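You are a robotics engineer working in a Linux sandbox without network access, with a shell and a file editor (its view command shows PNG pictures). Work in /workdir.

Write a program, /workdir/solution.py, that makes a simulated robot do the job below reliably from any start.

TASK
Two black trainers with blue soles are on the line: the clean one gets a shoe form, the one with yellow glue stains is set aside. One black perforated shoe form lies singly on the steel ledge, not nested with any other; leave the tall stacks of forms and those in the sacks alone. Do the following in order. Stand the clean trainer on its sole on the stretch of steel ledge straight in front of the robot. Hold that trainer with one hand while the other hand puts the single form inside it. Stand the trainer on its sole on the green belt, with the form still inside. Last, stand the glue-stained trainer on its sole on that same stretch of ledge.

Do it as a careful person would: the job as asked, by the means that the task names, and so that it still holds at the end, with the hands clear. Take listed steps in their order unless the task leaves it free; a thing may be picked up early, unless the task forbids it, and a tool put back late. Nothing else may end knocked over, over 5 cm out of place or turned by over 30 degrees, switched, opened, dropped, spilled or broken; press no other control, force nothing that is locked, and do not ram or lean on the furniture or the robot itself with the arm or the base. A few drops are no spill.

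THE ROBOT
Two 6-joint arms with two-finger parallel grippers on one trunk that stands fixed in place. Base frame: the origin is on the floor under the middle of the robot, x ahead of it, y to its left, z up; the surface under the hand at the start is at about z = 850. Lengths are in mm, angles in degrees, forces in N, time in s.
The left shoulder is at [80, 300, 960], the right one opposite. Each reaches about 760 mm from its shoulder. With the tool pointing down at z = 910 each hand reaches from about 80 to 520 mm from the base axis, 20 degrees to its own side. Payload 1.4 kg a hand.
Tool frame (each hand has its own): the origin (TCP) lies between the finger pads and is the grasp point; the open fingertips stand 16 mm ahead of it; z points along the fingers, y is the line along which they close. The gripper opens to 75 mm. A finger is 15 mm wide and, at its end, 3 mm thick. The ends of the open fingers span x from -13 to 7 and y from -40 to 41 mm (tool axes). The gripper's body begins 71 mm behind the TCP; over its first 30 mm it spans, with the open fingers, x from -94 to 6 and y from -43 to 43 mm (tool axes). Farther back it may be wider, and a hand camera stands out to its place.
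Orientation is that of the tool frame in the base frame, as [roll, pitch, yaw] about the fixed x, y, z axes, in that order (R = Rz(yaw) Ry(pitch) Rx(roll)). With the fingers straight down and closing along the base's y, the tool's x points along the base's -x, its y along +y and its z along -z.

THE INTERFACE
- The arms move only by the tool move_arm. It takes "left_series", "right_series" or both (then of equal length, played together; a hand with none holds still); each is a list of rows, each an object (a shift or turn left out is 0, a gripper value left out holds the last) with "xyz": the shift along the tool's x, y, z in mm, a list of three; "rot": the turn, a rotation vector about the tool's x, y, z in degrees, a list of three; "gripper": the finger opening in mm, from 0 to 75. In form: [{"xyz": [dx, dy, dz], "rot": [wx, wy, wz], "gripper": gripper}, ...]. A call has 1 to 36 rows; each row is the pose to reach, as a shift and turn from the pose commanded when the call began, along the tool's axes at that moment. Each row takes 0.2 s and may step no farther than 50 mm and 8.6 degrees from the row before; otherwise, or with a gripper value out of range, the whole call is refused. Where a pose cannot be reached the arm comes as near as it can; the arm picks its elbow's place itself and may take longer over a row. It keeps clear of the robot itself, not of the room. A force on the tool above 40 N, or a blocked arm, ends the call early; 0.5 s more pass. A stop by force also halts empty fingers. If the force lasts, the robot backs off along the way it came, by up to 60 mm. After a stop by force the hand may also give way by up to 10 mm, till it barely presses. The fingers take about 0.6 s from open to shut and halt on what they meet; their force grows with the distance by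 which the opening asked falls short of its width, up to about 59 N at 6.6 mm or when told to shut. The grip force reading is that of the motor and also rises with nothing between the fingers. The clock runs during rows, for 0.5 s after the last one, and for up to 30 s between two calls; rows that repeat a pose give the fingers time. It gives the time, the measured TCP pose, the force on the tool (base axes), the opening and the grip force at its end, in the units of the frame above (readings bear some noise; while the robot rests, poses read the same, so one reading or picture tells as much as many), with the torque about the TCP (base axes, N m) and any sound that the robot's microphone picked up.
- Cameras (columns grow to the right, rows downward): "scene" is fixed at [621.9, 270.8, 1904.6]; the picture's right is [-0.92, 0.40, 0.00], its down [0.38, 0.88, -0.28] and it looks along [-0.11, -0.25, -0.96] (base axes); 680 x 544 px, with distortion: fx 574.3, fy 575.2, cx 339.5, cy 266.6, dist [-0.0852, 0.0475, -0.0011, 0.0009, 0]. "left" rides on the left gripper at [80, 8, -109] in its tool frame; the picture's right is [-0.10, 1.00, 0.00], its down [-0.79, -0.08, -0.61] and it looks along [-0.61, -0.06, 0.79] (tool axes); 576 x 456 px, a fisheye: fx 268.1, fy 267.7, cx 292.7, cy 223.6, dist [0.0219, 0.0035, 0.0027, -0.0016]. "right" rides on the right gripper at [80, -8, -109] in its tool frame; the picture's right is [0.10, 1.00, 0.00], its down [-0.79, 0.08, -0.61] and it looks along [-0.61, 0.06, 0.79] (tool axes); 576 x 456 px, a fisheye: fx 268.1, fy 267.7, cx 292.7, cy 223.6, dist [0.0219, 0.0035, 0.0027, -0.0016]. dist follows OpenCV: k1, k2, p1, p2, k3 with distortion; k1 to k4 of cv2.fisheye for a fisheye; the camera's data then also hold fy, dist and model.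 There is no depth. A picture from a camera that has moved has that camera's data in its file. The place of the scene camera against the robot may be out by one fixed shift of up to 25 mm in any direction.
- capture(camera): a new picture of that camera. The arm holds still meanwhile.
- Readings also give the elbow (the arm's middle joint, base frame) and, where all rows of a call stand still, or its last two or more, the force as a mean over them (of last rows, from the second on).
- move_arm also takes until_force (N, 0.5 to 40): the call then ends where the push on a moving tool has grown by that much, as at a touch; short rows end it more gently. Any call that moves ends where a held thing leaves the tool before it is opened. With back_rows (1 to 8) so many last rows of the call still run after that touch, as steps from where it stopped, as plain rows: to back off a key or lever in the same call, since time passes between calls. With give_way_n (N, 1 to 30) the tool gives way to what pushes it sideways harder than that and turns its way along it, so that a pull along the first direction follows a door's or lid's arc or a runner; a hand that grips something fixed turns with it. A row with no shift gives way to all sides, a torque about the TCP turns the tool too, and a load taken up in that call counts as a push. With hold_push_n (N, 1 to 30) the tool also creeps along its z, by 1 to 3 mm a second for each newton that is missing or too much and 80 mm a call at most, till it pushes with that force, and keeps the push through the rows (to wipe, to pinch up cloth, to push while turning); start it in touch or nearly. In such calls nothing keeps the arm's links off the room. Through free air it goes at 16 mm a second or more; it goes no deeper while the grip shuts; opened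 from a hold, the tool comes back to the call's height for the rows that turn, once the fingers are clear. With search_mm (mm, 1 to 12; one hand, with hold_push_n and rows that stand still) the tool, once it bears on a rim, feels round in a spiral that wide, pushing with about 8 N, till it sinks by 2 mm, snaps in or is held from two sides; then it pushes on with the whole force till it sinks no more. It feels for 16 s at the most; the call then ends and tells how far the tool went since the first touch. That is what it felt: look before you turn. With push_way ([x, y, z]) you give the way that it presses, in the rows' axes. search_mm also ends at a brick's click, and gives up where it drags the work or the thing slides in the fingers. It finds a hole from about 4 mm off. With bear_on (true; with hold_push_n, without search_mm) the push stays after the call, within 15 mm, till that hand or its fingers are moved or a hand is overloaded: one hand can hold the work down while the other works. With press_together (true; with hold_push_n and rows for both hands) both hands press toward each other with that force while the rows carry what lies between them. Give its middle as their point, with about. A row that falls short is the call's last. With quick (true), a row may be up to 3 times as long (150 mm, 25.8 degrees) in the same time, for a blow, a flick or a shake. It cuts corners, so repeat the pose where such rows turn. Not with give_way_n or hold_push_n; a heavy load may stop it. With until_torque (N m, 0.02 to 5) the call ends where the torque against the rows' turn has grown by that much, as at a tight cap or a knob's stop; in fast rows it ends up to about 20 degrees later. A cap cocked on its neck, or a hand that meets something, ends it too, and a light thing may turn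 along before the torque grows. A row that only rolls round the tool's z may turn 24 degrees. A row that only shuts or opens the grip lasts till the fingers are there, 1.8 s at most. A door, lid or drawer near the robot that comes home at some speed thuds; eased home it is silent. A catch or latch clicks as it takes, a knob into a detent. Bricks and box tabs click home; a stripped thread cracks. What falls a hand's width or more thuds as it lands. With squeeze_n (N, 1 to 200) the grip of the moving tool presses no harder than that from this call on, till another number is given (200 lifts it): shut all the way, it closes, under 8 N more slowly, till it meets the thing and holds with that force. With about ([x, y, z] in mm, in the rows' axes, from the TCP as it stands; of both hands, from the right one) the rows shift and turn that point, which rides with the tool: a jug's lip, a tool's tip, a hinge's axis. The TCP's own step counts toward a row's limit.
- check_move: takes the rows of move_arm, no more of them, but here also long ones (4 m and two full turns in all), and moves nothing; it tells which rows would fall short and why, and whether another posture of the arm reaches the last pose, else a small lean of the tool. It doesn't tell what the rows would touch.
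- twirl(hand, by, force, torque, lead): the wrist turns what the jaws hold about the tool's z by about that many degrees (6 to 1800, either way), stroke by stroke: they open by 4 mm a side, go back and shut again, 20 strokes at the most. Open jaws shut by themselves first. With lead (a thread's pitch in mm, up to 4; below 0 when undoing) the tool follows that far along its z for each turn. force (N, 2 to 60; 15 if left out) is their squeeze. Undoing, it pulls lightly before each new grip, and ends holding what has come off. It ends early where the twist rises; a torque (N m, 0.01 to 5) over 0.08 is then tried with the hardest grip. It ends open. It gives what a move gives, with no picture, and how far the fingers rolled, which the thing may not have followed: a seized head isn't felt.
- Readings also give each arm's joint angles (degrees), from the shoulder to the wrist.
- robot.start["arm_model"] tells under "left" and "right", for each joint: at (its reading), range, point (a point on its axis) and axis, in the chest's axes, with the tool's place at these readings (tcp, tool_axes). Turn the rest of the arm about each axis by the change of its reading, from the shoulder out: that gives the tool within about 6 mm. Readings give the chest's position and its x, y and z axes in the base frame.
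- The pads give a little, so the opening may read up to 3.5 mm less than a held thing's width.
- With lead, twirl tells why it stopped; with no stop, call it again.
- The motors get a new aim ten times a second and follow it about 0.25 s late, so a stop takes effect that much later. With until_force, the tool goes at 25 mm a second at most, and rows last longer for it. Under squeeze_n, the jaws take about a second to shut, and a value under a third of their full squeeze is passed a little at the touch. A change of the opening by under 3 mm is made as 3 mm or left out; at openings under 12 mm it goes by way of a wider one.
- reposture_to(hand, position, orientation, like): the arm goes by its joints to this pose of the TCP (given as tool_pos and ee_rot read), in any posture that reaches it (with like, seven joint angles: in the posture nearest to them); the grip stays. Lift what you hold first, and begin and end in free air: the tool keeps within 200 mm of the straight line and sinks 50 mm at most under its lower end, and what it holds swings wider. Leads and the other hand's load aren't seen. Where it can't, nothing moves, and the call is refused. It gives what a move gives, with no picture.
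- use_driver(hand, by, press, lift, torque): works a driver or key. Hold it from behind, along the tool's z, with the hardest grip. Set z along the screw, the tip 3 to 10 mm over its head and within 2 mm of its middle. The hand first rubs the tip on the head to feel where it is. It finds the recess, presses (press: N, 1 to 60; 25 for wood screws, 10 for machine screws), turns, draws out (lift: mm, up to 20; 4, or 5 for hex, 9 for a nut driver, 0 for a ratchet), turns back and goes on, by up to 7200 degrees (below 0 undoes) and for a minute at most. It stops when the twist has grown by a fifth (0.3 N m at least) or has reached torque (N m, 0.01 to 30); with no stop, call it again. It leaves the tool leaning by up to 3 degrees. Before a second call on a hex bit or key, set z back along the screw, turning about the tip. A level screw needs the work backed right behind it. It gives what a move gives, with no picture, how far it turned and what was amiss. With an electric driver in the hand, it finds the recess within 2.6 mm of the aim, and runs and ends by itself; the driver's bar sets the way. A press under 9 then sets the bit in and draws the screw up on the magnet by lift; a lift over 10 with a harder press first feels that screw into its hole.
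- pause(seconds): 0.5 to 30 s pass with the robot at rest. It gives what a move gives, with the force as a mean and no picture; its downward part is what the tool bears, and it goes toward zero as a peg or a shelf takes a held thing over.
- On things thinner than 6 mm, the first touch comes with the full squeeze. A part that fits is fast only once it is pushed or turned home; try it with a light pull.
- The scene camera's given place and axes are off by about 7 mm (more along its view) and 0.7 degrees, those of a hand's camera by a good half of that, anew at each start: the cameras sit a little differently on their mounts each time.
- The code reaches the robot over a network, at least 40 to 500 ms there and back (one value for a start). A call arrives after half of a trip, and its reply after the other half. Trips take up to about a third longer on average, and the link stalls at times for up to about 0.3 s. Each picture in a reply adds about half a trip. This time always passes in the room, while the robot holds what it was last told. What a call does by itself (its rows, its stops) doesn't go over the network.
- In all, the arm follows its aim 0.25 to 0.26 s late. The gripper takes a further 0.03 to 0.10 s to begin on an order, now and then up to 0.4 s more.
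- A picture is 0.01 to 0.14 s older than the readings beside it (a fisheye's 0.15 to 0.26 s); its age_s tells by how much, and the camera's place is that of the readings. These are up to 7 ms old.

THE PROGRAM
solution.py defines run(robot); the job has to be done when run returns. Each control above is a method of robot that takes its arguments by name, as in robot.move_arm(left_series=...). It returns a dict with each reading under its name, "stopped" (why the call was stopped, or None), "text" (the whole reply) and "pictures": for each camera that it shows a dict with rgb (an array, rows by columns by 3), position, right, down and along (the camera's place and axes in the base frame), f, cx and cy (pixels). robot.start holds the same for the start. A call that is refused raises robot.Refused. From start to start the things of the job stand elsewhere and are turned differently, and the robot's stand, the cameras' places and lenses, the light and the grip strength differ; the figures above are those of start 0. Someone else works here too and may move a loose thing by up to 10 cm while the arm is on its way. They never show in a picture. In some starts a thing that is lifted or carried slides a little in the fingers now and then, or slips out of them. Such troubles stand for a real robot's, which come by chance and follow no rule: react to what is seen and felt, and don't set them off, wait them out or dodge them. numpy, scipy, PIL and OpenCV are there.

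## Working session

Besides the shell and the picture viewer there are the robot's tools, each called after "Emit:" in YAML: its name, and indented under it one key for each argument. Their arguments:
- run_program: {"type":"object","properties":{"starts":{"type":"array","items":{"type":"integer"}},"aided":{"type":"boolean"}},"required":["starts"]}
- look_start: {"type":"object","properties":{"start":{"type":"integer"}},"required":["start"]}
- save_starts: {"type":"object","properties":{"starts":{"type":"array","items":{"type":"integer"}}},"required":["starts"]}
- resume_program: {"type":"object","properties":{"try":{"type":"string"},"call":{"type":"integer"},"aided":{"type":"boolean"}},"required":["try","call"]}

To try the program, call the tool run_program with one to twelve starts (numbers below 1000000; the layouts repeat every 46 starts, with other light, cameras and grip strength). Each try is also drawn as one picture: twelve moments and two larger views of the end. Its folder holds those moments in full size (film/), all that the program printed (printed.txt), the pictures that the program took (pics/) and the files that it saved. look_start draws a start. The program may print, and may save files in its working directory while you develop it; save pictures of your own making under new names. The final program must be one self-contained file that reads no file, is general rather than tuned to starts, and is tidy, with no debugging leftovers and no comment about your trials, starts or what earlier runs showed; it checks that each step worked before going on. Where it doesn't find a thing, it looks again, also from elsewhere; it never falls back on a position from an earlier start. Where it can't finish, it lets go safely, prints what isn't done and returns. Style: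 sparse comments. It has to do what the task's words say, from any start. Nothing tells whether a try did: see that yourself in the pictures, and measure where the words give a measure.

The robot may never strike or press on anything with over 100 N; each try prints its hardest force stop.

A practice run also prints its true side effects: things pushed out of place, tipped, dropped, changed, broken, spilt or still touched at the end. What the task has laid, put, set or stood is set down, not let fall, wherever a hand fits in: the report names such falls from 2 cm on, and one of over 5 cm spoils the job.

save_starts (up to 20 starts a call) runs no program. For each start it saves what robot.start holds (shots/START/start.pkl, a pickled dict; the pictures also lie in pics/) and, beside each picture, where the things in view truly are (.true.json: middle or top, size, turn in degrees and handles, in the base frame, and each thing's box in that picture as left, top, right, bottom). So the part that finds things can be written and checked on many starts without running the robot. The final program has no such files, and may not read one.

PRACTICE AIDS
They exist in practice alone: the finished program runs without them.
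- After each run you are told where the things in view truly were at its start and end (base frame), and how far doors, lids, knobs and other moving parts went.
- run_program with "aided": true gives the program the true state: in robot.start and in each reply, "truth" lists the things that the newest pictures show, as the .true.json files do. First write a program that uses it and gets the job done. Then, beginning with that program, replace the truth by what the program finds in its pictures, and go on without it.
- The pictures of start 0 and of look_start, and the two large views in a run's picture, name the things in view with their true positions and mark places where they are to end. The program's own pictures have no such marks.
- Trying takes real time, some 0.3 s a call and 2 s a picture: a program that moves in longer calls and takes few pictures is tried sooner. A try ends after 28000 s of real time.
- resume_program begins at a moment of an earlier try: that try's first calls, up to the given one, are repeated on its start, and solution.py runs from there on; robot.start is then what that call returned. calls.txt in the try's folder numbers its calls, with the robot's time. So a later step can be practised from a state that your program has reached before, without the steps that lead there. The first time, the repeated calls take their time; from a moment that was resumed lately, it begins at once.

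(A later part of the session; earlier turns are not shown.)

```bash
cd /workdir; cat src/c_arm.py; cat dev/xl.py; cat dev/env.py; cat dev/mk.sh
```

```text
# ---------------------------------------------------------------- arms

class Setback(Exception):
    """A step did not work out."""


class Arm:
    def __init__(self, cell, hand):
        self.cell, self.hand = cell, hand
        self.aim = self.at()
        self.opening = self.gap()
        side = SIDE[hand]
        right, along = np.array([-0.097 * side, 0.995, -0.001]), np.array([-0.609, -0.060 * side, 0.791])
        axes = Rot.from_matrix(np.c_[right, np.cross(along, right), along]).as_matrix()
        self.mount = self.given_mount = pose(axes, [80, 7.9 * side, -109.4])
        self.mount_share = 0.0

    def calibrate(self, picture):
        """Finds where the hand's camera really sits from how it sees the open fingers."""
        cam, sigma = Camera(picture), np.array([0.4, 0.4, 0.4, 3, 3, 4])
        model = lambda x: inv(self.given_mount @ nudge(x))
        x, _ = slide(cam, OPEN_FINGERS, model, np.zeros(6), sigma, 18)
        x, share = refine(cam, OPEN_FINGERS, model, x, sigma)
        if share > max(self.mount_share, 0.6):
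            self.mount, self.mount_share = self.given_mount @ nudge(x), share

    def camera(self, picture):
        """The picture with the tool's pose, and with the hand itself masked."""
        cam = Camera(picture)
        cam.mount, cam.tool = self.mount, cam.T @ inv(self.given_mount)
        cam.T = cam.tool @ cam.mount
        for points in finger_points(self.gap()):
            hide(cam, place(inv(self.mount), points), 4)
        cam.blind[305:, 150:440] = 1
        return cam

    def at(self):
        read = self.cell.reading
        R = Rot.from_euler("xyz", read[self.hand + "_ee_rot"], degrees=True).as_matrix()
        return pose(R, read[self.hand + "_tool_pos"])

    def gap(self):
        return self.cell.reading[self.hand + "_finger_gap"]

    def force(self):
        return np.array(self.cell.reading[self.hand + "_contact_force"])

    def other(self):
        return next(arm for arm in self.cell.arms.values() if arm is not self)

    def joints(self):
        return inverse(self.hand, self.aim)[0]

    def reaches(self, T, margin=1.0):
        return bool(np.all(inverse(self.hand, np.asarray(T))[1] >= margin))

    def room(self, q, blocks, touched=(), gap=75.0, beside=None):
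        """Free space round the arm at these joint angles. The fingers may come near what is touched."""
        centres, radii = balls(self.hand, q, gap)
        space = block_distance(centres, blocks) - radii
        rest = centres[..., N_FINGER:, :]
        near = np.minimum(block_distance(rest, touched), rest[..., 2] - TABLE) - radii[N_FINGER:]
        space = np.minimum(space.min(-1), near.min(-1))
        if not len(touched):
            space = np.minimum(space, (centres[..., 2] - TABLE - radii).min(-1))
        if beside is not None:
            others, sizes = beside
            between = np.linalg.norm(centres[..., None, :] - others, axis=-1) - radii[:, None] - sizes
            space = np.minimum(space, between.min((-1, -2)))
        return space

    def balls(self):
        return balls(self.hand, self.joints(), self.gap())

    def play(self, path, opening=None, **options):
        """Moves through the poses. Returns why it stopped, or None."""
        if opening is not None:
            self.opening = float(opening)
            grip = {"gripper": self.opening}
        else:
            grip = {}
        for i in range(0, len(path), 36):
            part = np.array(path[i:i + 36])
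            rows = [{"xyz": D[:3, 3].tolist(), "rot": turned(np.eye(4), D).tolist(), **grip} for D in inv(self.aim) @ part]
            reply = self.cell.reading = self.cell.robot.move_arm(**{self.hand + "_series": rows}, **options)
            short = "out of reach" in reply["text"]
            if reply["stopped"] or short:
                self.aim = self.at()
                return reply["stopped"] or "out of reach"
            self.aim = part[-1]
        return None

    def must(self, path, opening=None, **options):
        stop = self.play(path, opening, **options)
        if stop:
            raise Setback(f"the {self.hand} arm stopped: {stop}")

    def line(self, T, step=20.0, opening=None, **options):
        path = straight(self.aim, T, step)
        if not self.reaches(path[len(path) // 2:], 0):
            raise Setback(f"the {self.hand} arm cannot reach that far")
        self.must(path, opening, **options)

    def grip(self, opening, **options):
        return self.play([self.aim], opening, **options)

    def jump(self, T):
        """A short move by the joints, after which the commanded pose is exactly known."""
        turn = Rot.from_matrix(T[:3, :3]).as_euler("xyz", degrees=True)
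        self.cell.reading = self.cell.robot.reposture_to(
            hand=self.hand, position=T[:3, 3].tolist(), orientation=turn.tolist())
        self.aim = self.at() if self.cell.reading["stopped"] else T

    def goto(self, T, blocks, opening=None):
        """Moves through free air to T."""
        goal, slack = inverse(self.hand, T)
        gap = max(self.gap(), opening or 0)
        beside = self.other().balls()
        for margin in (30, 15) if slack >= 0 else ():
            corners = route(self.joints(), goal, lambda q: self.room(q, blocks, gap=gap, beside=beside),
                            np.maximum(LOW + 4, [-100, -60, 16, -90, -90, -120]), HIGH - 4,
                            np.array([7, 6, 5, 3.5, 2.5, 1.5]), margin)
            if corners:
                return self.must(rows_along(corners, lambda q: forward(self.hand, q)[0]), opening)
        raise Setback(f"no free way for the {self.hand} arm")

    def settle(self, T, tolerance=2.0, most=14.0, axes=(1, 1, 1)):
        """Leads the soft joints on until the readings show the tool at T."""
        for _ in range(3):
            miss = (T[:3, 3] - self.at()[:3, 3]) * axes
            if np.linalg.norm(miss) < tolerance:
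                break
            lead = np.clip(self.aim[:3, 3] + miss - T[:3, 3], -most, most)
            aim = shift(*np.where(axes, lead, self.aim[:3, 3] - T[:3, 3])) @ T
            if apart(aim, self.aim)[0] < 1 or not self.reaches(aim, 0.3):
                break
            self.line(aim)


import pickle, signal, time, traceback
np.set_printoptions(precision=1, suppress=True, linewidth=160)
LOG = []


def standing(cam, S):
    def model(x):
        T = pose(Rot.from_rotvec(np.radians(x[3:6])).as_matrix() @ cam.tool[:3, :3], cam.tool[:3, 3] + x[6:])
        return inv(T @ cam.mount) @ shift(x[0], x[1]) @ S @ spin(Z, x[2])
    return model


class Cell:
    def __init__(self, robot):
        self.robot, self.reading = robot, robot.start
        self.arms = {h: Arm(self, h) for h in SIDE}
        self.things = {}; self.said = {}
        for h, a in self.arms.items():
            if h in robot.start["pictures"]:
                a.calibrate(robot.start["pictures"][h])
            if a.mount_share < .75 and a.gap() > 74:
                a.calibrate(robot.capture(camera=h)["pictures"][h])
        self.note(robot.start.get("truth") or robot.capture(camera="scene")["truth"])
        x0, yl = self.ledge
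        self.fixed = [block(stand(x0 + 6, yl + 346, 12), -35, 30, 36, 1190), block(stand(x0 - 3, yl - 395, -10), -35, 30, 36, 1110),
                      block(stand(x0 + 57, yl - 507, 10), -35, 30, 38, 1040), block(stand(25, 0, 90), -380, 380, 110, 900)]

    def note(self, truth):
        out = []
        for x in truth:
            n = x["name"]
            if n == "steel ledge":
                self.ledge = x["top"][:2]
        for x in truth:
            n = x["name"]
            if "tongue" in n or "dial" in n:
                key = (n, x["centre"][1] > self.things["glue"][1, 3] + 130 if "glue" in self.things else 0)
                if self.said.get(key) != x["now"]:
                    out.append(f"{n[-4:]} {x['now']}")
                self.said[key] = x["now"]
            elif n in ("trainer", "glue-stained trainer") or n == "shoe form" and -330 < x["centre"][1] - self.ledge[1] < 280:
                k = {"t": "clean", "g": "glue", "s": "form"}[n[0]]
                self.things[k] = stand(*x["centre"][:2], x["yaw"] + 90, x["foot_top_z"][0])
                line = f"{k} {x['centre']} h{wrap(x['yaw'] + 90)} t{x['tilt']} z{x['foot_top_z']}"
                if self.said.get(k) != line:
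                    out.append(line)
                self.said[k] = line
        return " | ".join(out).replace(".0", "")

    def snap(self, cam, tag=""):
        r = self.robot.capture(camera=cam)
        LOG.append((tag, cam, dict(r)))
        return r

    def state(self, tag="", cam="scene"):
        print("  T", tag, self.note(self.snap(cam, tag)["truth"]))

    def blocks(self, *but):
        return self.fixed + [self.block(k) for k in self.things if k not in but]

    def block(self, k):
        S = self.things[k]
        return block(S, -35, 30, 36, S[2, 3] + 40) if k == "form" else block(S, -85, 85, 46, S[2, 3] + 100)

    def look(self, arm, k, tag=""):
        S, mesh = self.things[k], FORM if k == "form" else TRAINER
        arm.play([arm.aim])
        r = self.snap(arm.hand, tag)
        cam = arm.camera(r["pictures"][arm.hand])
        m = standing(cam, S); sg = np.array([.01, .01, .01, 3, 3, 3, 6, 6, 6.])
        x, _ = slide(cam, mesh, m, np.zeros(9), sg, 36)
        x, share = refine(cam, mesh, m, x, sg)
        LOG[-1][2]["fit"] = (k, m(x), arm.gap())
        arm.dR, arm.dp = Rot.from_rotvec(np.radians(x[3:6])).as_matrix(), x[6:]
        G = inv(cam.mount @ m(x))
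        print("  look", tag, "%.2f" % share, "drot", x[3:6], "dp", x[6:], "tcp", G[:3, 3])


def aim(arm, T):
    return pose(arm.dR.T @ T[:3, :3], T[:3, 3] - arm.dp)


def go(arm, T, step=15, **kw):
    T = aim(arm, T)
    arm.line(T, step); arm.settle(T, **kw)


def show(arm, tag=""):
    r, h = arm.cell.reading, arm.hand
    print(tag, h[0], "err", np.round(arm.at()[:3, 3] - arm.aim[:3, 3]), "F", np.round(arm.force()), "gap", arm.gap(), r[h + "_grip_force"])


def home(hand):
    return forward(hand, np.array([0, -45, 125, 60, 0, 0.]))[0]


def carry(c, arm, k, G, goal, z=50):
    S = arm.aim @ inv(G)
    a, b = (np.array([T[0, 3], T[1, 3], heading(T), TABLE + z]) for T in (S, goal))
    to_pose = lambda s: stand(*np.moveaxis(s, -1, 0)) @ G
    for turn in (wrap(b[2] - a[2]), wrap(b[2] - a[2]) - 360 * np.sign(wrap(b[2] - a[2]))):
        b[2] = a[2] + turn
        if arm.reaches(to_pose(np.linspace(a, b, 30))):
            break
    else:
        raise Setback("carry")
    arm.line(to_pose(a)); show(arm, "lifted"); c.state("lifted")
    arm.must(rows_along([a, b], to_pose, 22)); show(arm, "carried"); c.state("carried")
    arm.line(shift(z=-3) @ goal @ G, 10); show(arm, "down")


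def run(robot):
    def late(*a):
        raise TimeoutError("watchdog")
    signal.signal(signal.SIGALRM, late); signal.alarm(1500)
    t = time.time()
    try:
        experiment(Cell(robot))
    except BaseException:
        print(traceback.format_exc())
    print("real s", round(time.time() - t))
    pickle.dump(LOG, open("log.pkl", "wb"))


def homes(c):
    for a in c.arms.values():
        q = a.joints(); a.jump(forward(a.hand, q + [0, -12, 8, 0, 0, 0])[0])
        a.goto(home(a.hand), c.blocks())
    c.state()


def nose(x, z, a):
    return shift(x, 0, z) @ spin(Y, a) @ shift(-62.5)
import sys,pickle,json,glob,os
sys.path.insert(0,'/workdir/dev')
exec(''.join(open(f).read() for f in sorted(glob.glob('/workdir/src/*.py'))))
from mont import mont
from cam import start,truth
np.set_printoptions(precision=1,suppress=True,linewidth=170)
def overlay(cam,items,s=2,crop=None,g=0.6):
    im=cv2.resize((255*(cam.rgb[...,::-1]/255.)**g).astype(np.uint8),None,fx=s,fy=s,interpolation=cv2.INTER_CUBIC)
    pts=[]
    for mesh,T in items:
        e,n,cue,sg,l=mesh.outline(cam,T);uv=(cam.pixels(place(T,mesh.points))+0.5)*s-0.5;pts.append(uv)
        for (a,b),c in zip(mesh.edges[e],cue): cv2.line(im,tuple(np.int32(uv[a]*16)),tuple(np.int32(uv[b]*16)),{1:(0,0,255),2:(0,255,255),3:(255,0,255)}[c],1,cv2.LINE_AA,4)
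    if crop:
        uv=np.concatenate(pts);c=(np.clip(uv.min(0),0,2000)+np.minimum(uv.max(0),im.shape[1::-1]))/2;im=cv2.getRectSubPix(im,crop,tuple(map(float,c)))
    return im
def rp(r,h): return pose(Rot.from_euler("xyz", r[h + "_ee_rot"], degrees=True).as_matrix(), r[h + "_tool_pos"])
STARTS=[s for s in range(60) if os.path.exists(f'/workdir/shots/{s}/start.pkl')]
#!/bin/sh
cd /workdir; cat src/a_kin.py src/b_vis.py src/c_arm.py dev/xl.py dev/$1.py > solution.py; python -c "import solution"
```

```bash
cd /workdir; cat dev/x7.py dev/x8.py dev/x9.py dev/t_far.py dev/cam.py dev/mont.py dev/showlog.py; ls shots/0 shots/0/pics; cat shots/0/pics/000_scene.true.json | head -c 3000
```

```text
def experiment(c):
    L, R = c.arms["left"], c.arms["right"]
    homes(c)
    outside = c.things["glue"][0, 3] < 670
    if outside:
        H = tool(-12, 0, 0, 180, 95) @ shift(z=-16)
        R.goto(shift(z=55) @ c.things["form"] @ H, c.blocks(), 75); c.state()
        F = c.things["form"]; R.line(shift(z=55) @ F @ H); c.look(R, "form", "f over")
        go(R, shift(z=14) @ F @ H); c.look(R, "form", "f near")
        go(R, shift(z=3) @ F @ H, axes=(1, 1, 0)); R.line(shift(z=-7) @ R.aim); show(R, "down"); c.look(R, "form", "f down")
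        R.grip(0, squeeze_n=15); R.grip(0); show(R, "shut"); c.state()
        steps = [(-35, 70, 55), (-32, 42, 55), (-20, 30, 52), (0, 27, 50), (20, 27, 48)]
    else:
        H = tool(-61, 1, 36, 0, 14, -90)
        print(inverse("right", c.things["form"] @ H))
        R.goto(c.things["form"] @ H @ shift(z=-70), c.blocks(), 28); c.state()
        F = c.things["form"]; R.line(F @ H @ shift(z=-70)); c.look(R, "form", "f over")
        go(R, F @ shift(-35) @ H); c.look(R, "form", "f near")
        go(R, F @ shift(-25) @ H); go(R, F @ H, 8); show(R, "at"); c.state(); c.look(R, "form", "f at")
        R.grip(0, squeeze_n=30); R.grip(0); show(R, "shut"); c.state()
        H = tool(-61, 1, 37, 0, 0, -90)
        steps = [(-35, 70, 55), (-32, 42, 55), (-20, 30, 50), (0, 27, 44), (20, 27, 40), (42, 27, 35)]
    R.line(shift(z=50) @ R.aim); show(R, "lift"); c.state("lift", "right")
    R.line(shift(z=100) @ R.aim); c.state("lift")
    S = c.things["glue"]
    T = S @ nose(-35, 125, 55) @ H
    print(inverse("right", T))
    q0, q1 = R.joints(), inverse("right", T)[0]
    R.must(rows_along([q0, q1], lambda q: forward("right", q)[0], 22)); R.settle(T); show(R, "over"); c.state("over")
    c.look(R, "glue", "over")
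    for s in steps:
        T = aim(R, S @ nose(*s) @ H)
        print(s, R.play(straight(R.aim, shift(*(T[:3, 3] - R.at()[:3, 3]).clip(-60, 60)) @ pose(T[:3, :3], R.aim[:3, 3]), 8)))
        show(R, "step"); c.state(str(s)); c.snap("right", str(s))
    R.grip(75 if outside else 25, squeeze_n=200); c.state("open")
    R.line(R.aim @ shift(z=-60)); c.state("back"); c.snap("right", "back")


def radial(arm, p):
    b = arm_base(arm.hand)
    return np.degrees(np.arctan2(p[1] - b[1], p[0] - b[0]))


def drag(c, arm, k, kind, turn=0):
    S = c.things[k]
    p = {"dial": (48.8, 0, 84), "tab": (-124, 0, 103), "toe": (92, 0, 36)}[kind]
    az = radial(arm, place(S, [p])[0]) - heading(S)
    if kind == "tab" and abs(wrap(az)) < 50:
        az = 0
    if kind == "toe":
        options = [tool(*p, 180, 18, r) for r in (90, -90)]
    else:
        options = [tool(*p, az, pitch) @ shift(z=-back) for pitch, back in ((20, 2), (15, 4), (12, 6), (10, 8), (8, 9))]
    G = next((G for G in options if inverse(arm.hand, S @ G)[1] > 6), options[-1])
    print("DRAG", k, kind, "az", round(wrap(az)), "slack", inverse(arm.hand, S @ G)[1].round(1), G[:3, 2] * 10)
    opening = {"dial": 50, "tab": 44, "toe": 75}[kind]
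    up = 0 if kind == "toe" else 15
    arm.goto(shift(z=15 + up) @ S @ G @ shift(z=-85), c.blocks(), opening); c.state(); S = c.things[k]
    c.look(arm, k, "pre")
    level = lambda d: shift(*(-d * (S @ G)[:3, 2] * [1, 1, 0]))
    go(arm, shift(z=up) @ level(50 if kind == "toe" else 30) @ S @ G, most=25); c.look(arm, k, "near")
    T = aim(arm, S @ G)
    T = shift(*(T[:3, 3] - arm.at()[:3, 3])) @ pose(T[:3, :3], arm.aim[:3, 3])
    for _ in range(20):
        if arm.reaches(T, 0.3):
            break
        T = level(1.5) @ T
    arm.line(shift(z=up * .6) @ T, 8); arm.line(T, 8); arm.settle(aim(arm, S @ G), most=25); show(arm, "at"); c.state(); c.look(arm, k, "at")
    arm.grip(0, squeeze_n=25); arm.grip(0); show(arm, "shut"); c.state(); c.snap(arm.hand, "shut")
    print(arm.play(straight(arm.aim, shift(z=10) @ level(40) @ arm.aim, 8))); show(arm, "pulled"); c.state()
    P = shift(*(arm.aim @ shift(z=4))[:3, 3])
    print(arm.play(straight(arm.aim, level(60) @ P @ spin(Z, turn) @ inv(P) @ arm.aim, 10))); show(arm, "pulled"); c.state(); c.snap(arm.hand, "pulled")
    if kind == "toe":
        arm.grip(0, squeeze_n=200); c.state()
        print(arm.play(straight(arm.aim, shift(z=60) @ arm.aim, 10))); show(arm, "lift"); c.state(); c.snap(arm.hand, "lift")
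        print(arm.play(straight(arm.aim, shift(z=-60) @ arm.aim, 10)))
    arm.line(shift(z=-10) @ arm.aim); arm.grip(opening, squeeze_n=200); arm.line(shift(z=up + 10) @ level(70) @ arm.aim); c.state("off")
    arm.goto(home(arm.hand), c.blocks())


def insert(c, R, H, steps, opening):
    S = c.things["glue"]
    T = S @ nose(-38, 105, 52) @ H
    print(inverse("right", T))
    R.line(shift(z=40) @ R.aim)
    q0, q1 = R.joints(), inverse("right", T)[0]
    R.must(rows_along([q0, (q0 + q1) / 2 - [0, 16, -6, 0, 0, 0], q1], lambda q: forward("right", q)[0], 22)); R.settle(T); c.state("over")
    c.look(R, "glue", "over")
    for s in steps:
        T = aim(R, S @ nose(*s) @ H)
        R.line(shift(*(T[:3, 3] - R.at()[:3, 3]) * .5) @ pose(T[:3, :3], (R.aim[:3, 3] + T[:3, 3]) / 2), 8); R.settle(T, most=10)
        show(R, str(s)); c.state(); c.snap("right", str(s))
    R.grip(opening, squeeze_n=200); c.state("open")
    R.line(R.aim @ shift(z=-50)); c.state("back"); c.snap("right", "back")


def experiment(c):
    L, R = c.arms["left"], c.arms["right"]
    homes(c)
    key = tuple(c.things["glue"][:2, 3].astype(int))
    if key == (649, -132):
        H = tool(-20, 0, 0, 180, 100) @ shift(z=-16)
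        R.goto(shift(z=50) @ c.things["form"] @ H, c.blocks(), 75); c.state()
        F = c.things["form"]; c.look(R, "form", "f over")
        go(R, shift(z=14) @ F @ H); c.look(R, "form", "f near")
        go(R, shift(z=3) @ F @ H, axes=(1, 1, 0)); R.line(shift(z=-7) @ R.aim); c.look(R, "form", "f down")
        R.grip(0, squeeze_n=30); R.grip(0); show(R, "shut"); c.state()
        insert(c, R, H, [(-38, 55, 50), (-28, 35, 46), (-12, 33, 43), (-2, 60, 40), (10, 66, 40), (22, 32, 42)], 75)
    elif key == (693, -241):
        drag(c, R, "clean", "tab")
        S = c.things["glue"]; G = lambda x, z: S @ tool(x, 0, z, 0, 44) @ shift(z=-16)
        R.goto(G(-50, 135), c.blocks(), 0); c.look(R, "glue", "tongue")
        go(R, G(-40, 60)); c.look(R, "glue", "tongue")
        for x, z in ((-32, 42), (-14, 44), (-14, 65), (-10, 85), (2, 108), (-30, 125)):
            go(R, G(x, z), 8); show(R, f"{x} {z}"); c.state()
        c.snap("right", "tongue up")
        H = tool(-60, 1, 36, 0, 14, -90)
        R.line(G(-60, 150)); R.goto(c.things["form"] @ H @ shift(z=-70), c.blocks(), 28); c.state()
        F = c.things["form"]; c.look(R, "form", "f over")
        go(R, F @ shift(-35) @ H); c.look(R, "form", "f near")
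        go(R, F @ shift(-25) @ H); go(R, F @ H, 8)
        R.grip(0, squeeze_n=30); R.grip(0); show(R, "shut"); c.state()
        insert(c, R, tool(-61, 1, 37, 0, 0, -90), [(-30, 45, 50), (-5, 30, 44), (20, 28, 40), (42, 28, 35), (55, 28, 30)], 25)
    elif key == (713, -185):
        drag(c, L, "clean", "dial", -25); drag(c, R, "glue", "dial", 40)
    elif key == (806, -101):
        drag(c, L, "clean", "tab", 30); drag(c, R, "glue", "dial")
    else:
        drag(c, L, "clean", "toe"); drag(c, R, "glue", "dial")


def experiment(c):
    for a in c.arms.values():
        q = a.joints(); a.jump(forward(a.hand, q + [0, -12, 8, 0, 0, 0])[0])
        rest = np.array([-22 * SIDE[a.hand], -30, 84, 74, 0, 0])
        a.must(rows_along([a.joints(), np.r_[q[0], -35, 110, 62, 0, 0], rest], lambda q: forward(a.hand, q)[0]), 75)
    for cam in ("scene", "left", "right"):
        c.snap(cam)
exec(open('/workdir/dev/env.py').read())
def things(s):
    t=json.load(open(f'/workdir/shots/{s}/pics/000_scene.true.json'))['things'];o={}
    led=[x for x in t if x['name']=='steel ledge'][0]['top']
    for x in t:
        n=x['name']
        if n in ("trainer", "glue-stained trainer") or n == "shoe form" and -330 < x["centre"][1] - led[1] < 280:
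            o[{"t": "clean", "g": "glue", "s": "form"}[n[0]]]=stand(*x["centre"][:2], x["yaw"] + 90, x["foot_top_z"][0])
    return o,led
if __name__=='__main__':
  for s in [s for s in STARTS if s<46]:
    o,led=things(s);line=f'{s:2d} yl{led[1]:5.0f} '
    for k in('clean','glue'):
        S=o[k];best=None
        for h in SIDE:
            b=arm_base(h);d=np.hypot(*(S[:2,3]-b[:2]))
            if best is None or d<best[0]: best=(d,h,b)
        d,h,b=best;az=np.degrees(np.arctan2(S[1,3]-b[1],S[0,3]-b[0]))
        dist=lambda x:np.hypot(*(place(S,[(x,0,0)])[0,:2]-b[:2]))
        sl=max(min(inverse(hh,shift(z=dz)@S@tool(-55,y,62,a+ob,p))[1] for dz in(0,35)) for hh in SIDE for y in(-37,37) for a in(0,180) for p in(42,50,60,70,80) for ob in (-15,0,15))
        line+=f'| {k} {h[0]} d{d:4.0f} rel{wrap(heading(S)-az):5.0f} tab{dist(-125):4.0f} dial{dist(49):4.0f} {"S" if sl>2 else "-"} '
    F=o['form'];line+=f'| form {F[0,3]:.0f},{F[1,3]:.0f} h{heading(F):.0f}'
    for h in SIDE:
        line+=' '+h[0]+''.join('+' if max(min(inverse(h,shift(z=dz)@F@tool(-15,0,0,a,p)@shift(z=-16))[1] for dz in(0,45)) for p in ps)>2 else '-' for a,ps in((0,(65,70,75)),(180,(90,100,110)),(0,(45,55,65,80,90)),(180,(45,55,65,80,90))))
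    print(line)
import numpy as np,cv2,json,pickle
def cam_R(c): return np.array([c['right'],c['down'],c['along']],float)
def project(c,P,R=None,t=None):
    R=cam_R(c) if R is None else R; t=np.array(c['position']) if t is None else t
    X=(np.atleast_2d(P)-t)@R.T; d=c['dist']
    if c['model']=='fisheye':
        r=np.hypot(X[:,0],X[:,1])+1e-9; th=np.arctan2(r,X[:,2]); t2=th*th
        s=th*(1+t2*(d[0]+t2*(d[1]+t2*(d[2]+t2*d[3]))))/r
        x,y=X[:,0]*s,X[:,1]*s
    else:
        a,b=X[:,0]/X[:,2],X[:,1]/X[:,2]; r2=a*a+b*b; k=1+r2*(d[0]+r2*(d[1]+r2*d[4]))
        x=a*k+2*d[2]*a*b+d[3]*(r2+2*a*a); y=b*k+d[2]*(r2+2*b*b)+2*d[3]*a*b
    return np.c_[c['f']*x+c['cx'],c['fy']*y+c['cy']]
def rays(c,uv):
    uv=np.atleast_2d(uv).astype(float); x=(uv[:,0]-c['cx'])/c['f']; y=(uv[:,1]-c['cy'])/c['fy']; d=c['dist']
    if c['model']=='fisheye':
        rd=np.hypot(x,y)+1e-9; th=rd.copy()
        for _ in range(10):
            t2=th*th; th=rd/(1+t2*(d[0]+t2*(d[1]+t2*(d[2]+t2*d[3]))))
        return np.c_[np.sin(th)*x/rd,np.sin(th)*y/rd,np.cos(th)]
    K=np.array([[c['f'],0,c['cx']],[0,c['fy'],c['cy']],[0,0,1]])
    n=cv2.undistortPoints(uv[:,None],K,np.array(d,float))[:,0]
    v=np.c_[n,np.ones(len(n))]; return v/np.linalg.norm(v,axis=1)[:,None]
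def start(s): return pickle.load(open(f'shots/{s}/start.pkl','rb'))
def truth(s,cam='scene'): return json.load(open(f'shots/{s}/pics/000_{cam}.true.json'))['things']
import sys,cv2,numpy as np
def mont(files,out,cols=3,scale=1.0,labels=None):
    ims=[cv2.imread(f) if isinstance(f,str) else f for f in files]
    h=max(i.shape[0] for i in ims);w=max(i.shape[1] for i in ims)
    rows=(len(ims)+cols-1)//cols
    M=np.zeros((rows*h,cols*w,3),np.uint8)
    for k,i in enumerate(ims):
        i=i.copy()
        l=labels[k] if labels else (files[k][-34:] if isinstance(files[k],str) else str(k))
        cv2.putText(i,l,(4,16),cv2.FONT_HERSHEY_SIMPLEX,0.5,(0,255,255),1)
        M[k//cols*h:k//cols*h+i.shape[0],k%cols*w:k%cols*w+i.shape[1]]=i
    if scale!=1: M=cv2.resize(M,None,fx=scale,fy=scale,interpolation=cv2.INTER_AREA if scale<1 else cv2.INTER_CUBIC)
    cv2.imwrite(out,M)
if __name__=='__main__':
    mont(sys.argv[4:],sys.argv[1],int(sys.argv[2]),float(sys.argv[3]))
import sys,pickle,cv2,numpy as np
sys.path.insert(0,'dev')
from mont import mont
L=pickle.load(open(sys.argv[1]+'/log.pkl','rb'))
idx=eval(sys.argv[2]) if len(sys.argv)>2 else range(len(L))
cols=int(sys.argv[3]) if len(sys.argv)>3 else 3
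sc=float(sys.argv[4]) if len(sys.argv)>4 else 1
ims=[];lab=[]
for i in idx:
    tag,cam,r=L[i];im=r['pictures'][cam]['rgb'][...,::-1]
    ims.append((255*(im/255.)**0.7).astype(np.uint8));lab.append(f'{i} {cam} {tag}')
mont(ims,'view/a.png',cols,sc,lab)
shots/0:
pics
start.pkl

shots/0/pics:
000_left.json
000_left.png
000_left.true.json
000_right.json
000_right.png
000_right.true.json
000_scene.json
000_scene.png
000_scene.true.json
{"time_s": 0.0, "things": [{"name": "trainer", "centre": [801.0, 183.0, 903.0], "size": [96.0, 261.0, 111.0], "yaw": 110.0, "tilt": 0, "foot_top_z": [848.0, 959.0], "box": [161, 359, 295, 482]}, {"name": "steel ledge", "top": [430.0, 50.0, 850.0], "size": [580.0, 250.0], "yaw": -90.0}, {"name": "shoe form", "centre": [478.0, 0.0, 869.0], "size": [69.0, 125.0, 39.0], "yaw": -123.0, "tilt": 0, "foot_top_z": [850.0, 889.0], "box": [328, 240, 395, 277]}, {"name": "green belt", "top": [840.0, 200.0, 848.0], "size": [2400.0, 540.0], "yaw": -90.0}, {"name": "glue-stained trainer", "centre": [809.0, -122.0, 903.0], "size": [96.0, 261.0, 111.0], "yaw": 170.0, "tilt": 0, "foot_top_z": [848.0, 959.0], "box": [141, 202, 204, 334]}, {"name": "shoe form", "centre": [436.0, 396.0, 884.0], "size": [69.0, 125.0, 39.0], "yaw": -78.0, "tilt": 0, "foot_top_z": [865.0, 904.0], "box": [446, 414, 497, 475]}, {"name": "shoe form", "centre": [436.0, 396.0, 892.0], "size": [69.0, 125.0, 39.0], "yaw": -78.0, "tilt": 0, "foot_top_z": [872.0, 911.0], "box": [446, 414, 498, 475]}, {"name": "shoe form", "centre": [436.0, 396.0, 877.0], "size": [69.0, 125.0, 39.0], "yaw": -78.0, "tilt": 0, "foot_top_z": [857.0, 896.0], "box": [446, 414, 496, 475]}, {"name": "shoe form", "centre": [436.0, 396.0, 899.0], "size": [69.0, 125.0, 39.0], "yaw": -78.0, "tilt": 0, "foot_top_z": [879.0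, 919.0], "box": [447, 414, 499, 470]}, {"name": "shoe form", "centre": [436.0, 396.0, 869.0], "size": [69.0, 125.0, 39.0], "yaw": -78.0, "tilt": 0, "foot_top_z": [850.0, 889.0], "box": [445, 414, 496, 473]}, {"name": "shoe form", "centre": [436.0, 396.0, 906.0], "size": [69.0, 125.0, 39.0], "yaw": -78.0, "tilt": 0, "foot_top_z": [887.0, 926.0], "box": [448, 414, 500, 475]}, {"name": "shoe form", "centre": [436.0, 396.0, 914.0], "size": [69.0, 125.0, 39.0], "yaw": -78.0, "tilt": 0, "foot_top_z": [894.0, 934.0], "box": [449, 414, 501, 476]}, {"name": "shoe form", "centre": [436.0, 396.0, 921.0], "size": [69.0, 125.0, 39.0], "yaw": -78.0, "tilt": 0, "foot_top_z": [902.0, 941.0], "box": [450, 414, 501, 477]}, {"name": "shoe form", "centre": [436.0, 396.0, 929.0], "size": [69.0, 125.0, 39.0], "yaw": -78.0, "tilt": 0, "foot_top_z": [909.0, 949.0], "box": [451, 413, 505, 478]}, {"name": "shoe form", "centre": [436.0, 396.0, 936.0], "size": [69.0, 125.0, 39.0], "yaw": -78.0, "tilt": 0, "foot_top_z": [916.0, 956.0], "box": [451, 413, 506, 474]}, {"name": "shoe form", "centre": [427.0, -345.0, 884.0], "size": [69.0, 125.0, 39.0], "yaw": -100.0, "tilt": 0, "foot_top_z": [865.0, 904.0]}]}
```

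View /workdir/start0/pics/000_scene.png

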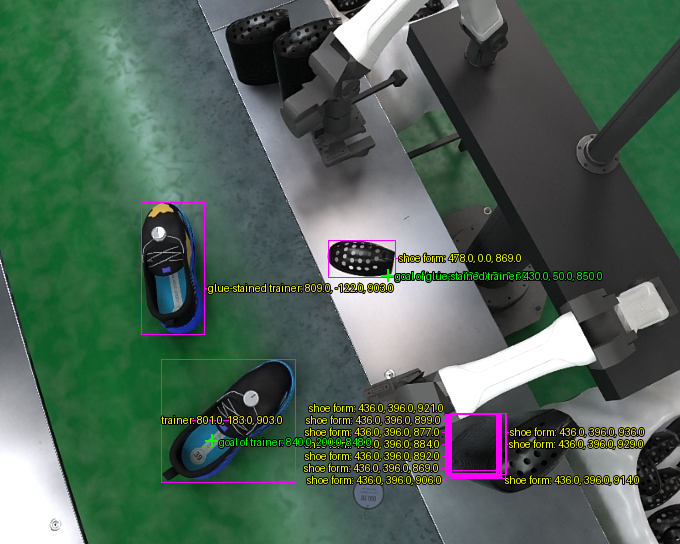

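```bash
cd /workdir; cat runs/016_start23/printed.txt | cut -c1-250 | tail -30; echo ----; cat runs/015_start23/printed.txt | cut -c1-250 | tail -30; cat dev/t_st.py; python dev/t_far.py
```

```text
  T  
  T  form [374, -55, 869] h114 t0 z[850, 889] | dial 0 | ngue -21.4
  look f over 1.00 drot [-0.9  1.8  1.1] dp [ 0.3 -4.8  0.6] tcp [-77.4 -84.   70.5]
  look f near 0.13 drot [-1.5  1.  -3.4] dp [-4.9 -9.2  5.7] tcp [-23.3   7.   34.4]
  look f down 0.15 drot [-1.1  0.7 -2.2] dp [-5.7 -8.9  0.8] tcp [-21.8   1.4  21.1]
shut r err [ 1.  3. 12.] F [-3.  0.  4.] gap 0.0 9.9
  T  form [328, -35, 869] h83 t0 z[850, 889]
(array([ 15.8,  62.7,  13.8,  70.7,  27.8, -35.8]), np.float64(-104.49974829882353))
  T over 
  look over 0.48 drot [-2.2  3.7  0.4] dp [ -7.9  -2.8 -11.9] tcp [ -1.  -76.3 104.9]
Traceback (most recent call last):
  File "solution.py", line 760, in run
    experiment(Cell(robot))
    ~~~~~~~~~~^^^^^^^^^^^^^
  File "solution.py", line 847, in experiment
    insert(c, R, H, [(-38, 55, 50), (-28, 35, 46), (-12, 33, 43), (-2, 60, 40), (10, 66, 40), (22, 32, 42)], 75)
    ~~~~~~^^^^^^^^^^^^^^^^^^^^^^^^^^^^^^^^^^^^^^^^^^^^^^^^^^^^^^^^^^^^^^^^^^^^^^^^^^^^^^^^^^^^^^^^^^^^^^^^^^^^^^
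  File "solution.py", line 830, in insert
    R.line(shift(*(T[:3, 3] - R.at()[:3, 3]) * .5) @ pose(T[:3, :3], (R.aim[:3, 3] + T[:3, 3]) / 2), 8); R.settle(T, most=10)
    ~~~~~~^^^^^^^^^^^^^^^^^^^^^^^^^^^^^^^^^^^^^^^^^^^^^^^^^^^^^^^^^^^^^^^^^^^^^^^^^^^^^^^^^^^^^^^^^^^^^
  File "solution.py", line 604, in line
    raise Setback(f"the {self.hand} arm cannot reach that far")
<run_path>.Setback: the right arm cannot reach that far

real s 55
----
left 0.8524410104543233 [-1.2  3.4 -8.1]
right 0.9046034024781855 [ 1.9  2.3 -2.2]
  T  
  T  tongue -21.4
  look f over 1.00 drot [-2.1  1.6  1. ] dp [-0.3 -5.3  0.3] tcp in thing [-19.9   2.5  75.7] z [  0.6   0.3 -10. ]
  look f near 0.99 drot [-0.2  3.3  1.2] dp [ 1.  -6.8 -1.2] tcp in thing [-14.9  -1.6  31.8] z [ 1.2  0.2 -9.9]
down r t25 [476.9 -69.9 869. ] err [ 0.  -1.7  5.8] [0.2 0.3 0.2] F [8.1 2.8 5.4] gap 75.0 0.0
  look f down 0.98 drot [-0.2  3.1  1. ] dp [ 1.  -7.6 -0.3] tcp in thing [-15.1   1.3  18.7] z [  0.9   0.  -10. ]
shut r t29 [476.7 -69.9 868.7] err [-0.2 -1.7  5.5] [0.4 0.2 0.2] F [-2.5 -2.8  2.2] gap 67.9 10.5
  T  form [471, -63, 869] h115 t0 z[850, 889] | tongue -21.4
lift r t30 [475.6 -68.7 911.7] err [-1.3 -0.5 -1.5] [0.2 0.5 0.3] F [-9.8 -3.9 -2.2] gap 67.9 11.0
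  T lift form [470, -62, 913] h116 t0 z[893, 932] | tongue -21.4
Traceback (most recent call last):
  File "solution.py", line 759, in run
    experiment(Cell(robot))
    ~~~~~~~~~~^^^^^^^^^^^^^
  File "solution.py", line 800, in experiment
    R.line(shift(z=100) @ R.aim); c.state("lift")
    ~~~~~~^^^^^^^^^^^^^^^^^^^^^^
  File "solution.py", line 604, in line
    raise Setback(f"the {self.hand} arm cannot reach that far")
<run_path>.Setback: the right arm cannot reach that far

real s 34
import sys;sys.path.insert(0,'dev')
from cam import *
from mont import mont
ims=[]
for s in (14,15,37,25,9,8):
    c=start(s)['pictures']['scene'];im=(255*(c['rgb'][...,::-1]/255.)**0.6).astype(np.uint8).copy()
    t=truth(s);x0,yl,_=[x for x in t if x['name']=='steel ledge'][0]['top']
    for x,y in ((x0+6,yl+346),(x0-3,yl-395),(x0+57,yl-507)):
        for z in range(850,1250,50):
            u=project(c,[x,y,z])[0];cv2.circle(im,tuple(int(a) for a in u),2,(0,0,255) if z%100 else (0,255,255),-1)
    for x in (x0-125,x0+125):
        for u in project(c,[[x,y,850] for y in range(-600,700,20)]): cv2.circle(im,tuple(int(a) for a in u),1,(255,0,255),-1)
    for x in t:
        if 'trainer' in x['name']: cv2.circle(im,tuple(int(a) for a in project(c,x['centre'])[0]),2,(0,0,255),-1)
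    ims.append(im)
mont(ims,'view/a.png',3,1,list(map(str,(14,15,37,25,9,8))))
 0 yl   50 | clean l d 750 rel -151 tab 862 dial 708 - | glue r d 770 rel -113 tab 827 dial 752 - | form 478,0 h-33 l+-+- r+++-
 1 yl  -50 | clean r d 760 rel  -24 tab 648 dial 805 - | glue r d 636 rel   29 tab 529 dial 679 S | form 414,-43 h27 l++++ r+-+-
 2 yl  -50 | clean l d 774 rel -106 tab 819 dial 762 - | glue r d 663 rel  122 tab 737 dial 638 - | form 370,-28 h45 l++++ r+-+-
 3 yl  -50 | clean l d 750 rel  148 tab 858 dial 709 - | glue r d 727 rel  144 tab 831 dial 688 - | form 445,-25 h71 l---+ r+-+-
 4 yl   50 | clean l d 735 rel   85 tab 733 dial 741 - | glue r d 681 rel  -77 tab 664 dial 694 - | form 398,48 h-150 l-+++ r---+
 5 yl  -50 | clean l d 708 rel -137 tab 804 dial 673 - | glue r d 642 rel -130 tab 728 dial 611 - | form 461,-55 h178 l---+ r---+
 6 yl  -50 | clean l d 694 rel  146 tab 800 dial 654 - | glue r d 596 rel  -70 tab 565 dial 614 S | form 399,-84 h-130 l---- r-+-+
 7 yl -100 | clean l d 707 rel  -17 tab 588 dial 754 S | glue r d 715 rel   98 tab 743 dial 709 - | form 455,-68 h29 l---- r+-+-
 8 yl  -50 | clean l d 695 rel   43 tab 610 dial 732 S | glue r d 654 rel   88 tab 661 dial 658 - | form 398,7 h125 l---+ r++++
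 9 yl  -50 | clean r d 771 rel  140 tab 871 dial 734 - | glue r d 745 rel  159 tab 863 dial 699 - | form 483,83 h100 l---+ r--+-
10 yl  -50 | clean l d 714 rel  -97 tab 740 dial 709 - | glue r d 697 rel  -18 tab 580 dial 744 S | form 423,-21 h-5 l+-+- r+-+-
11 yl  -50 | clean l d 770 rel  150 tab 880 dial 728 - | glue r d 726 rel   41 tab 636 dial 763 - | form 447,59 h-75 l+-+- r---+
12 yl   50 | clean l d 692 rel  -60 tab 638 dial 717 - | glue r d 643 rel -152 tab 756 dial 600 - | form 499,126 h129 l---+ r----
13 yl   50 | clean l d 653 rel  139 tab 752 dial 617 - | glue r d 667 rel  149 tab 776 dial 625 - | form 450,11 h68 l--++ r+-+-
14 yl  250 | clean l d 771 rel -134 tab 862 dial 738 - | glue r d 723 rel   39 tab 630 dial 762 - | form 484,163 h-130 l++++ r---+
15 yl  150 | clean l d 767 rel  -83 tab 762 dial 774 - | glue r d 772 rel -172 tab 896 dial 724 - | form 476,169 h-149 l-+-+ r---+
16 yl   50 | clean l d 759 rel -178 tab 884 dial 710 - | glue r d 765 rel -143 tab 868 dial 727 - | form 375,84 h175 l-+-+ r---+
17 yl   50 | clean l d 697 rel   40 tab 606 dial 735 S | glue r d 711 rel   90 tab 721 dial 712 - | form 505,-12 h91 l---+ r+++-
18 yl   50 | clean l d 773 rel  155 tab 888 dial 729 - | glue r d 694 rel -150 tab 804 dial 652 - | form 390,3 h59 l++++ r+-+-
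19 yl    0 | clean l d 657 rel -101 tab 691 dial 649 - | glue r d 668 rel   -9 tab 545 dial 716 S | form 472,100 h-26 l+-+- r----
20 yl  -50 | clean l d 651 rel   33 tab 551 dial 693 S | glue r d 706 rel   -0 tab 581 dial 755 - | form 464,-101 h90 l---+ r++++
22 yl   50 | clean l d 773 rel  164 tab 893 dial 726 - | glue r d 747 rel -123 tab 821 dial 722 - | form 432,12 h50 l++++ r+-+-
23 yl    0 | clean l d 623 rel   31 tab 520 dial 666 S | glue r d 612 rel -136 tab 708 dial 578 S | form 472,-63 h116 l---+ r++++
24 yl  -50 | clean r d 721 rel  126 tab 800 dial 693 - | glue r d 750 rel -156 tab 866 dial 706 - | form 417,-29 h-147 l--++ r---+
25 yl -100 | clean l d 740 rel  -39 tab 648 dial 779 - | glue r d 772 rel  -10 tab 650 dial 821 - | form 397,-48 h61 l--++ r+-+-
26 yl  -50 | clean l d 700 rel -102 tab 736 dial 691 - | glue r d 707 rel  -97 tab 733 dial 702 - | form 465,144 h180 l---+ r----
27 yl   50 | clean l d 671 rel  -80 tab 660 dial 682 - | glue r d 650 rel  -17 tab 532 dial 697 S | form 482,219 h-178 l---+ r----
28 yl    0 | clean l d 734 rel  -23 tab 621 dial 780 - | glue r d 765 rel    0 tab 640 dial 814 - | form 532,89 h-24 l+-+- r----
29 yl   50 | clean l d 727 rel  122 tab 800 dial 702 - | glue r d 699 rel -122 tab 773 dial 675 - | form 438,144 h35 l++++ r--+-
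30 yl    0 | clean l d 753 rel   47 tab 674 dial 787 - | glue r d 742 rel -120 tab 811 dial 719 - | form 480,151 h-124 l++++ r---+
31 yl  -50 | clean l d 653 rel -171 tab 777 dial 605 - | glue r d 727 rel -137 tab 823 dial 692 - | form 406,-106 h-171 l---+ r-+-+
32 yl  150 | clean l d 768 rel   20 tab 651 dial 814 - | glue r d 759 rel  135 tab 853 dial 725 - | form 504,339 h-178 l---+ r----
33 yl    0 | clean l d 733 rel   80 tab 722 dial 743 - | glue r d 683 rel -118 tab 749 dial 661 - | form 508,91 h96 l---+ r----
34 yl  150 | clean l d 770 rel    4 tab 645 dial 818 - | glue r d 754 rel  -45 tab 672 dial 789 - | form 483,124 h-99 l++++ r---+
35 yl -100 | clean l d 728 rel   20 tab 612 dial 774 - | glue r d 703 rel   99 tab 733 dial 697 - | form 416,-4 h61 l-+++ r+-+-
36 yl    0 | clean l d 682 rel  166 tab 803 dial 634 - | glue r d 649 rel -165 tab 770 dial 602 - | form 458,57 h-98 l++++ r---+
37 yl  150 | clean l d 741 rel -176 tab 866 dial 692 - | glue r d 760 rel  -84 tab 757 dial 767 - | form 377,289 h-68 l++++ r----
38 yl  -50 | clean l d 640 rel  127 tab 723 dial 611 - | glue r d 611 rel   92 tab 627 dial 611 - | form 463,-62 h-95 l+-+- r---+
39 yl  -50 | clean l d 732 rel   97 tab 757 dial 728 - | glue r d 754 rel  162 tab 874 dial 708 - | form 419,69 h1 l+-+- r+-+-
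40 yl  -50 | clean l d 740 rel -161 tab 859 dial 694 - | glue r d 773 rel   -4 tab 648 dial 822 - | form 512,116 h115 l---+ r----
41 yl  -50 | clean l d 721 rel -178 tab 846 dial 672 - | glue r d 645 rel  -43 tab 560 dial 681 S | form 490,102 h-174 l---+ r---+
42 yl  -50 | clean r d 744 rel  150 tab 854 dial 702 - | glue r d 634 rel   -4 tab 510 dial 683 S | form 384,-12 h52 l++++ r+-+-
43 yl  -50 | clean l d 714 rel    3 tab 590 dial 763 - | glue r d 780 rel  -14 tab 659 dial 828 - | form 457,69 h118 l---+ r----
44 yl  150 | clean l d 760 rel  175 tab 885 dial 712 - | glue l d 741 rel  -34 tab 642 dial 782 - | form 410,285 h-64 l++++ r----
45 yl  150 | clean l d 646 rel -121 tab 718 dial 622 - | glue r d 684 rel  -26 tab 575 dial 729 S | form 461,210 h-101 l++++ r----
```

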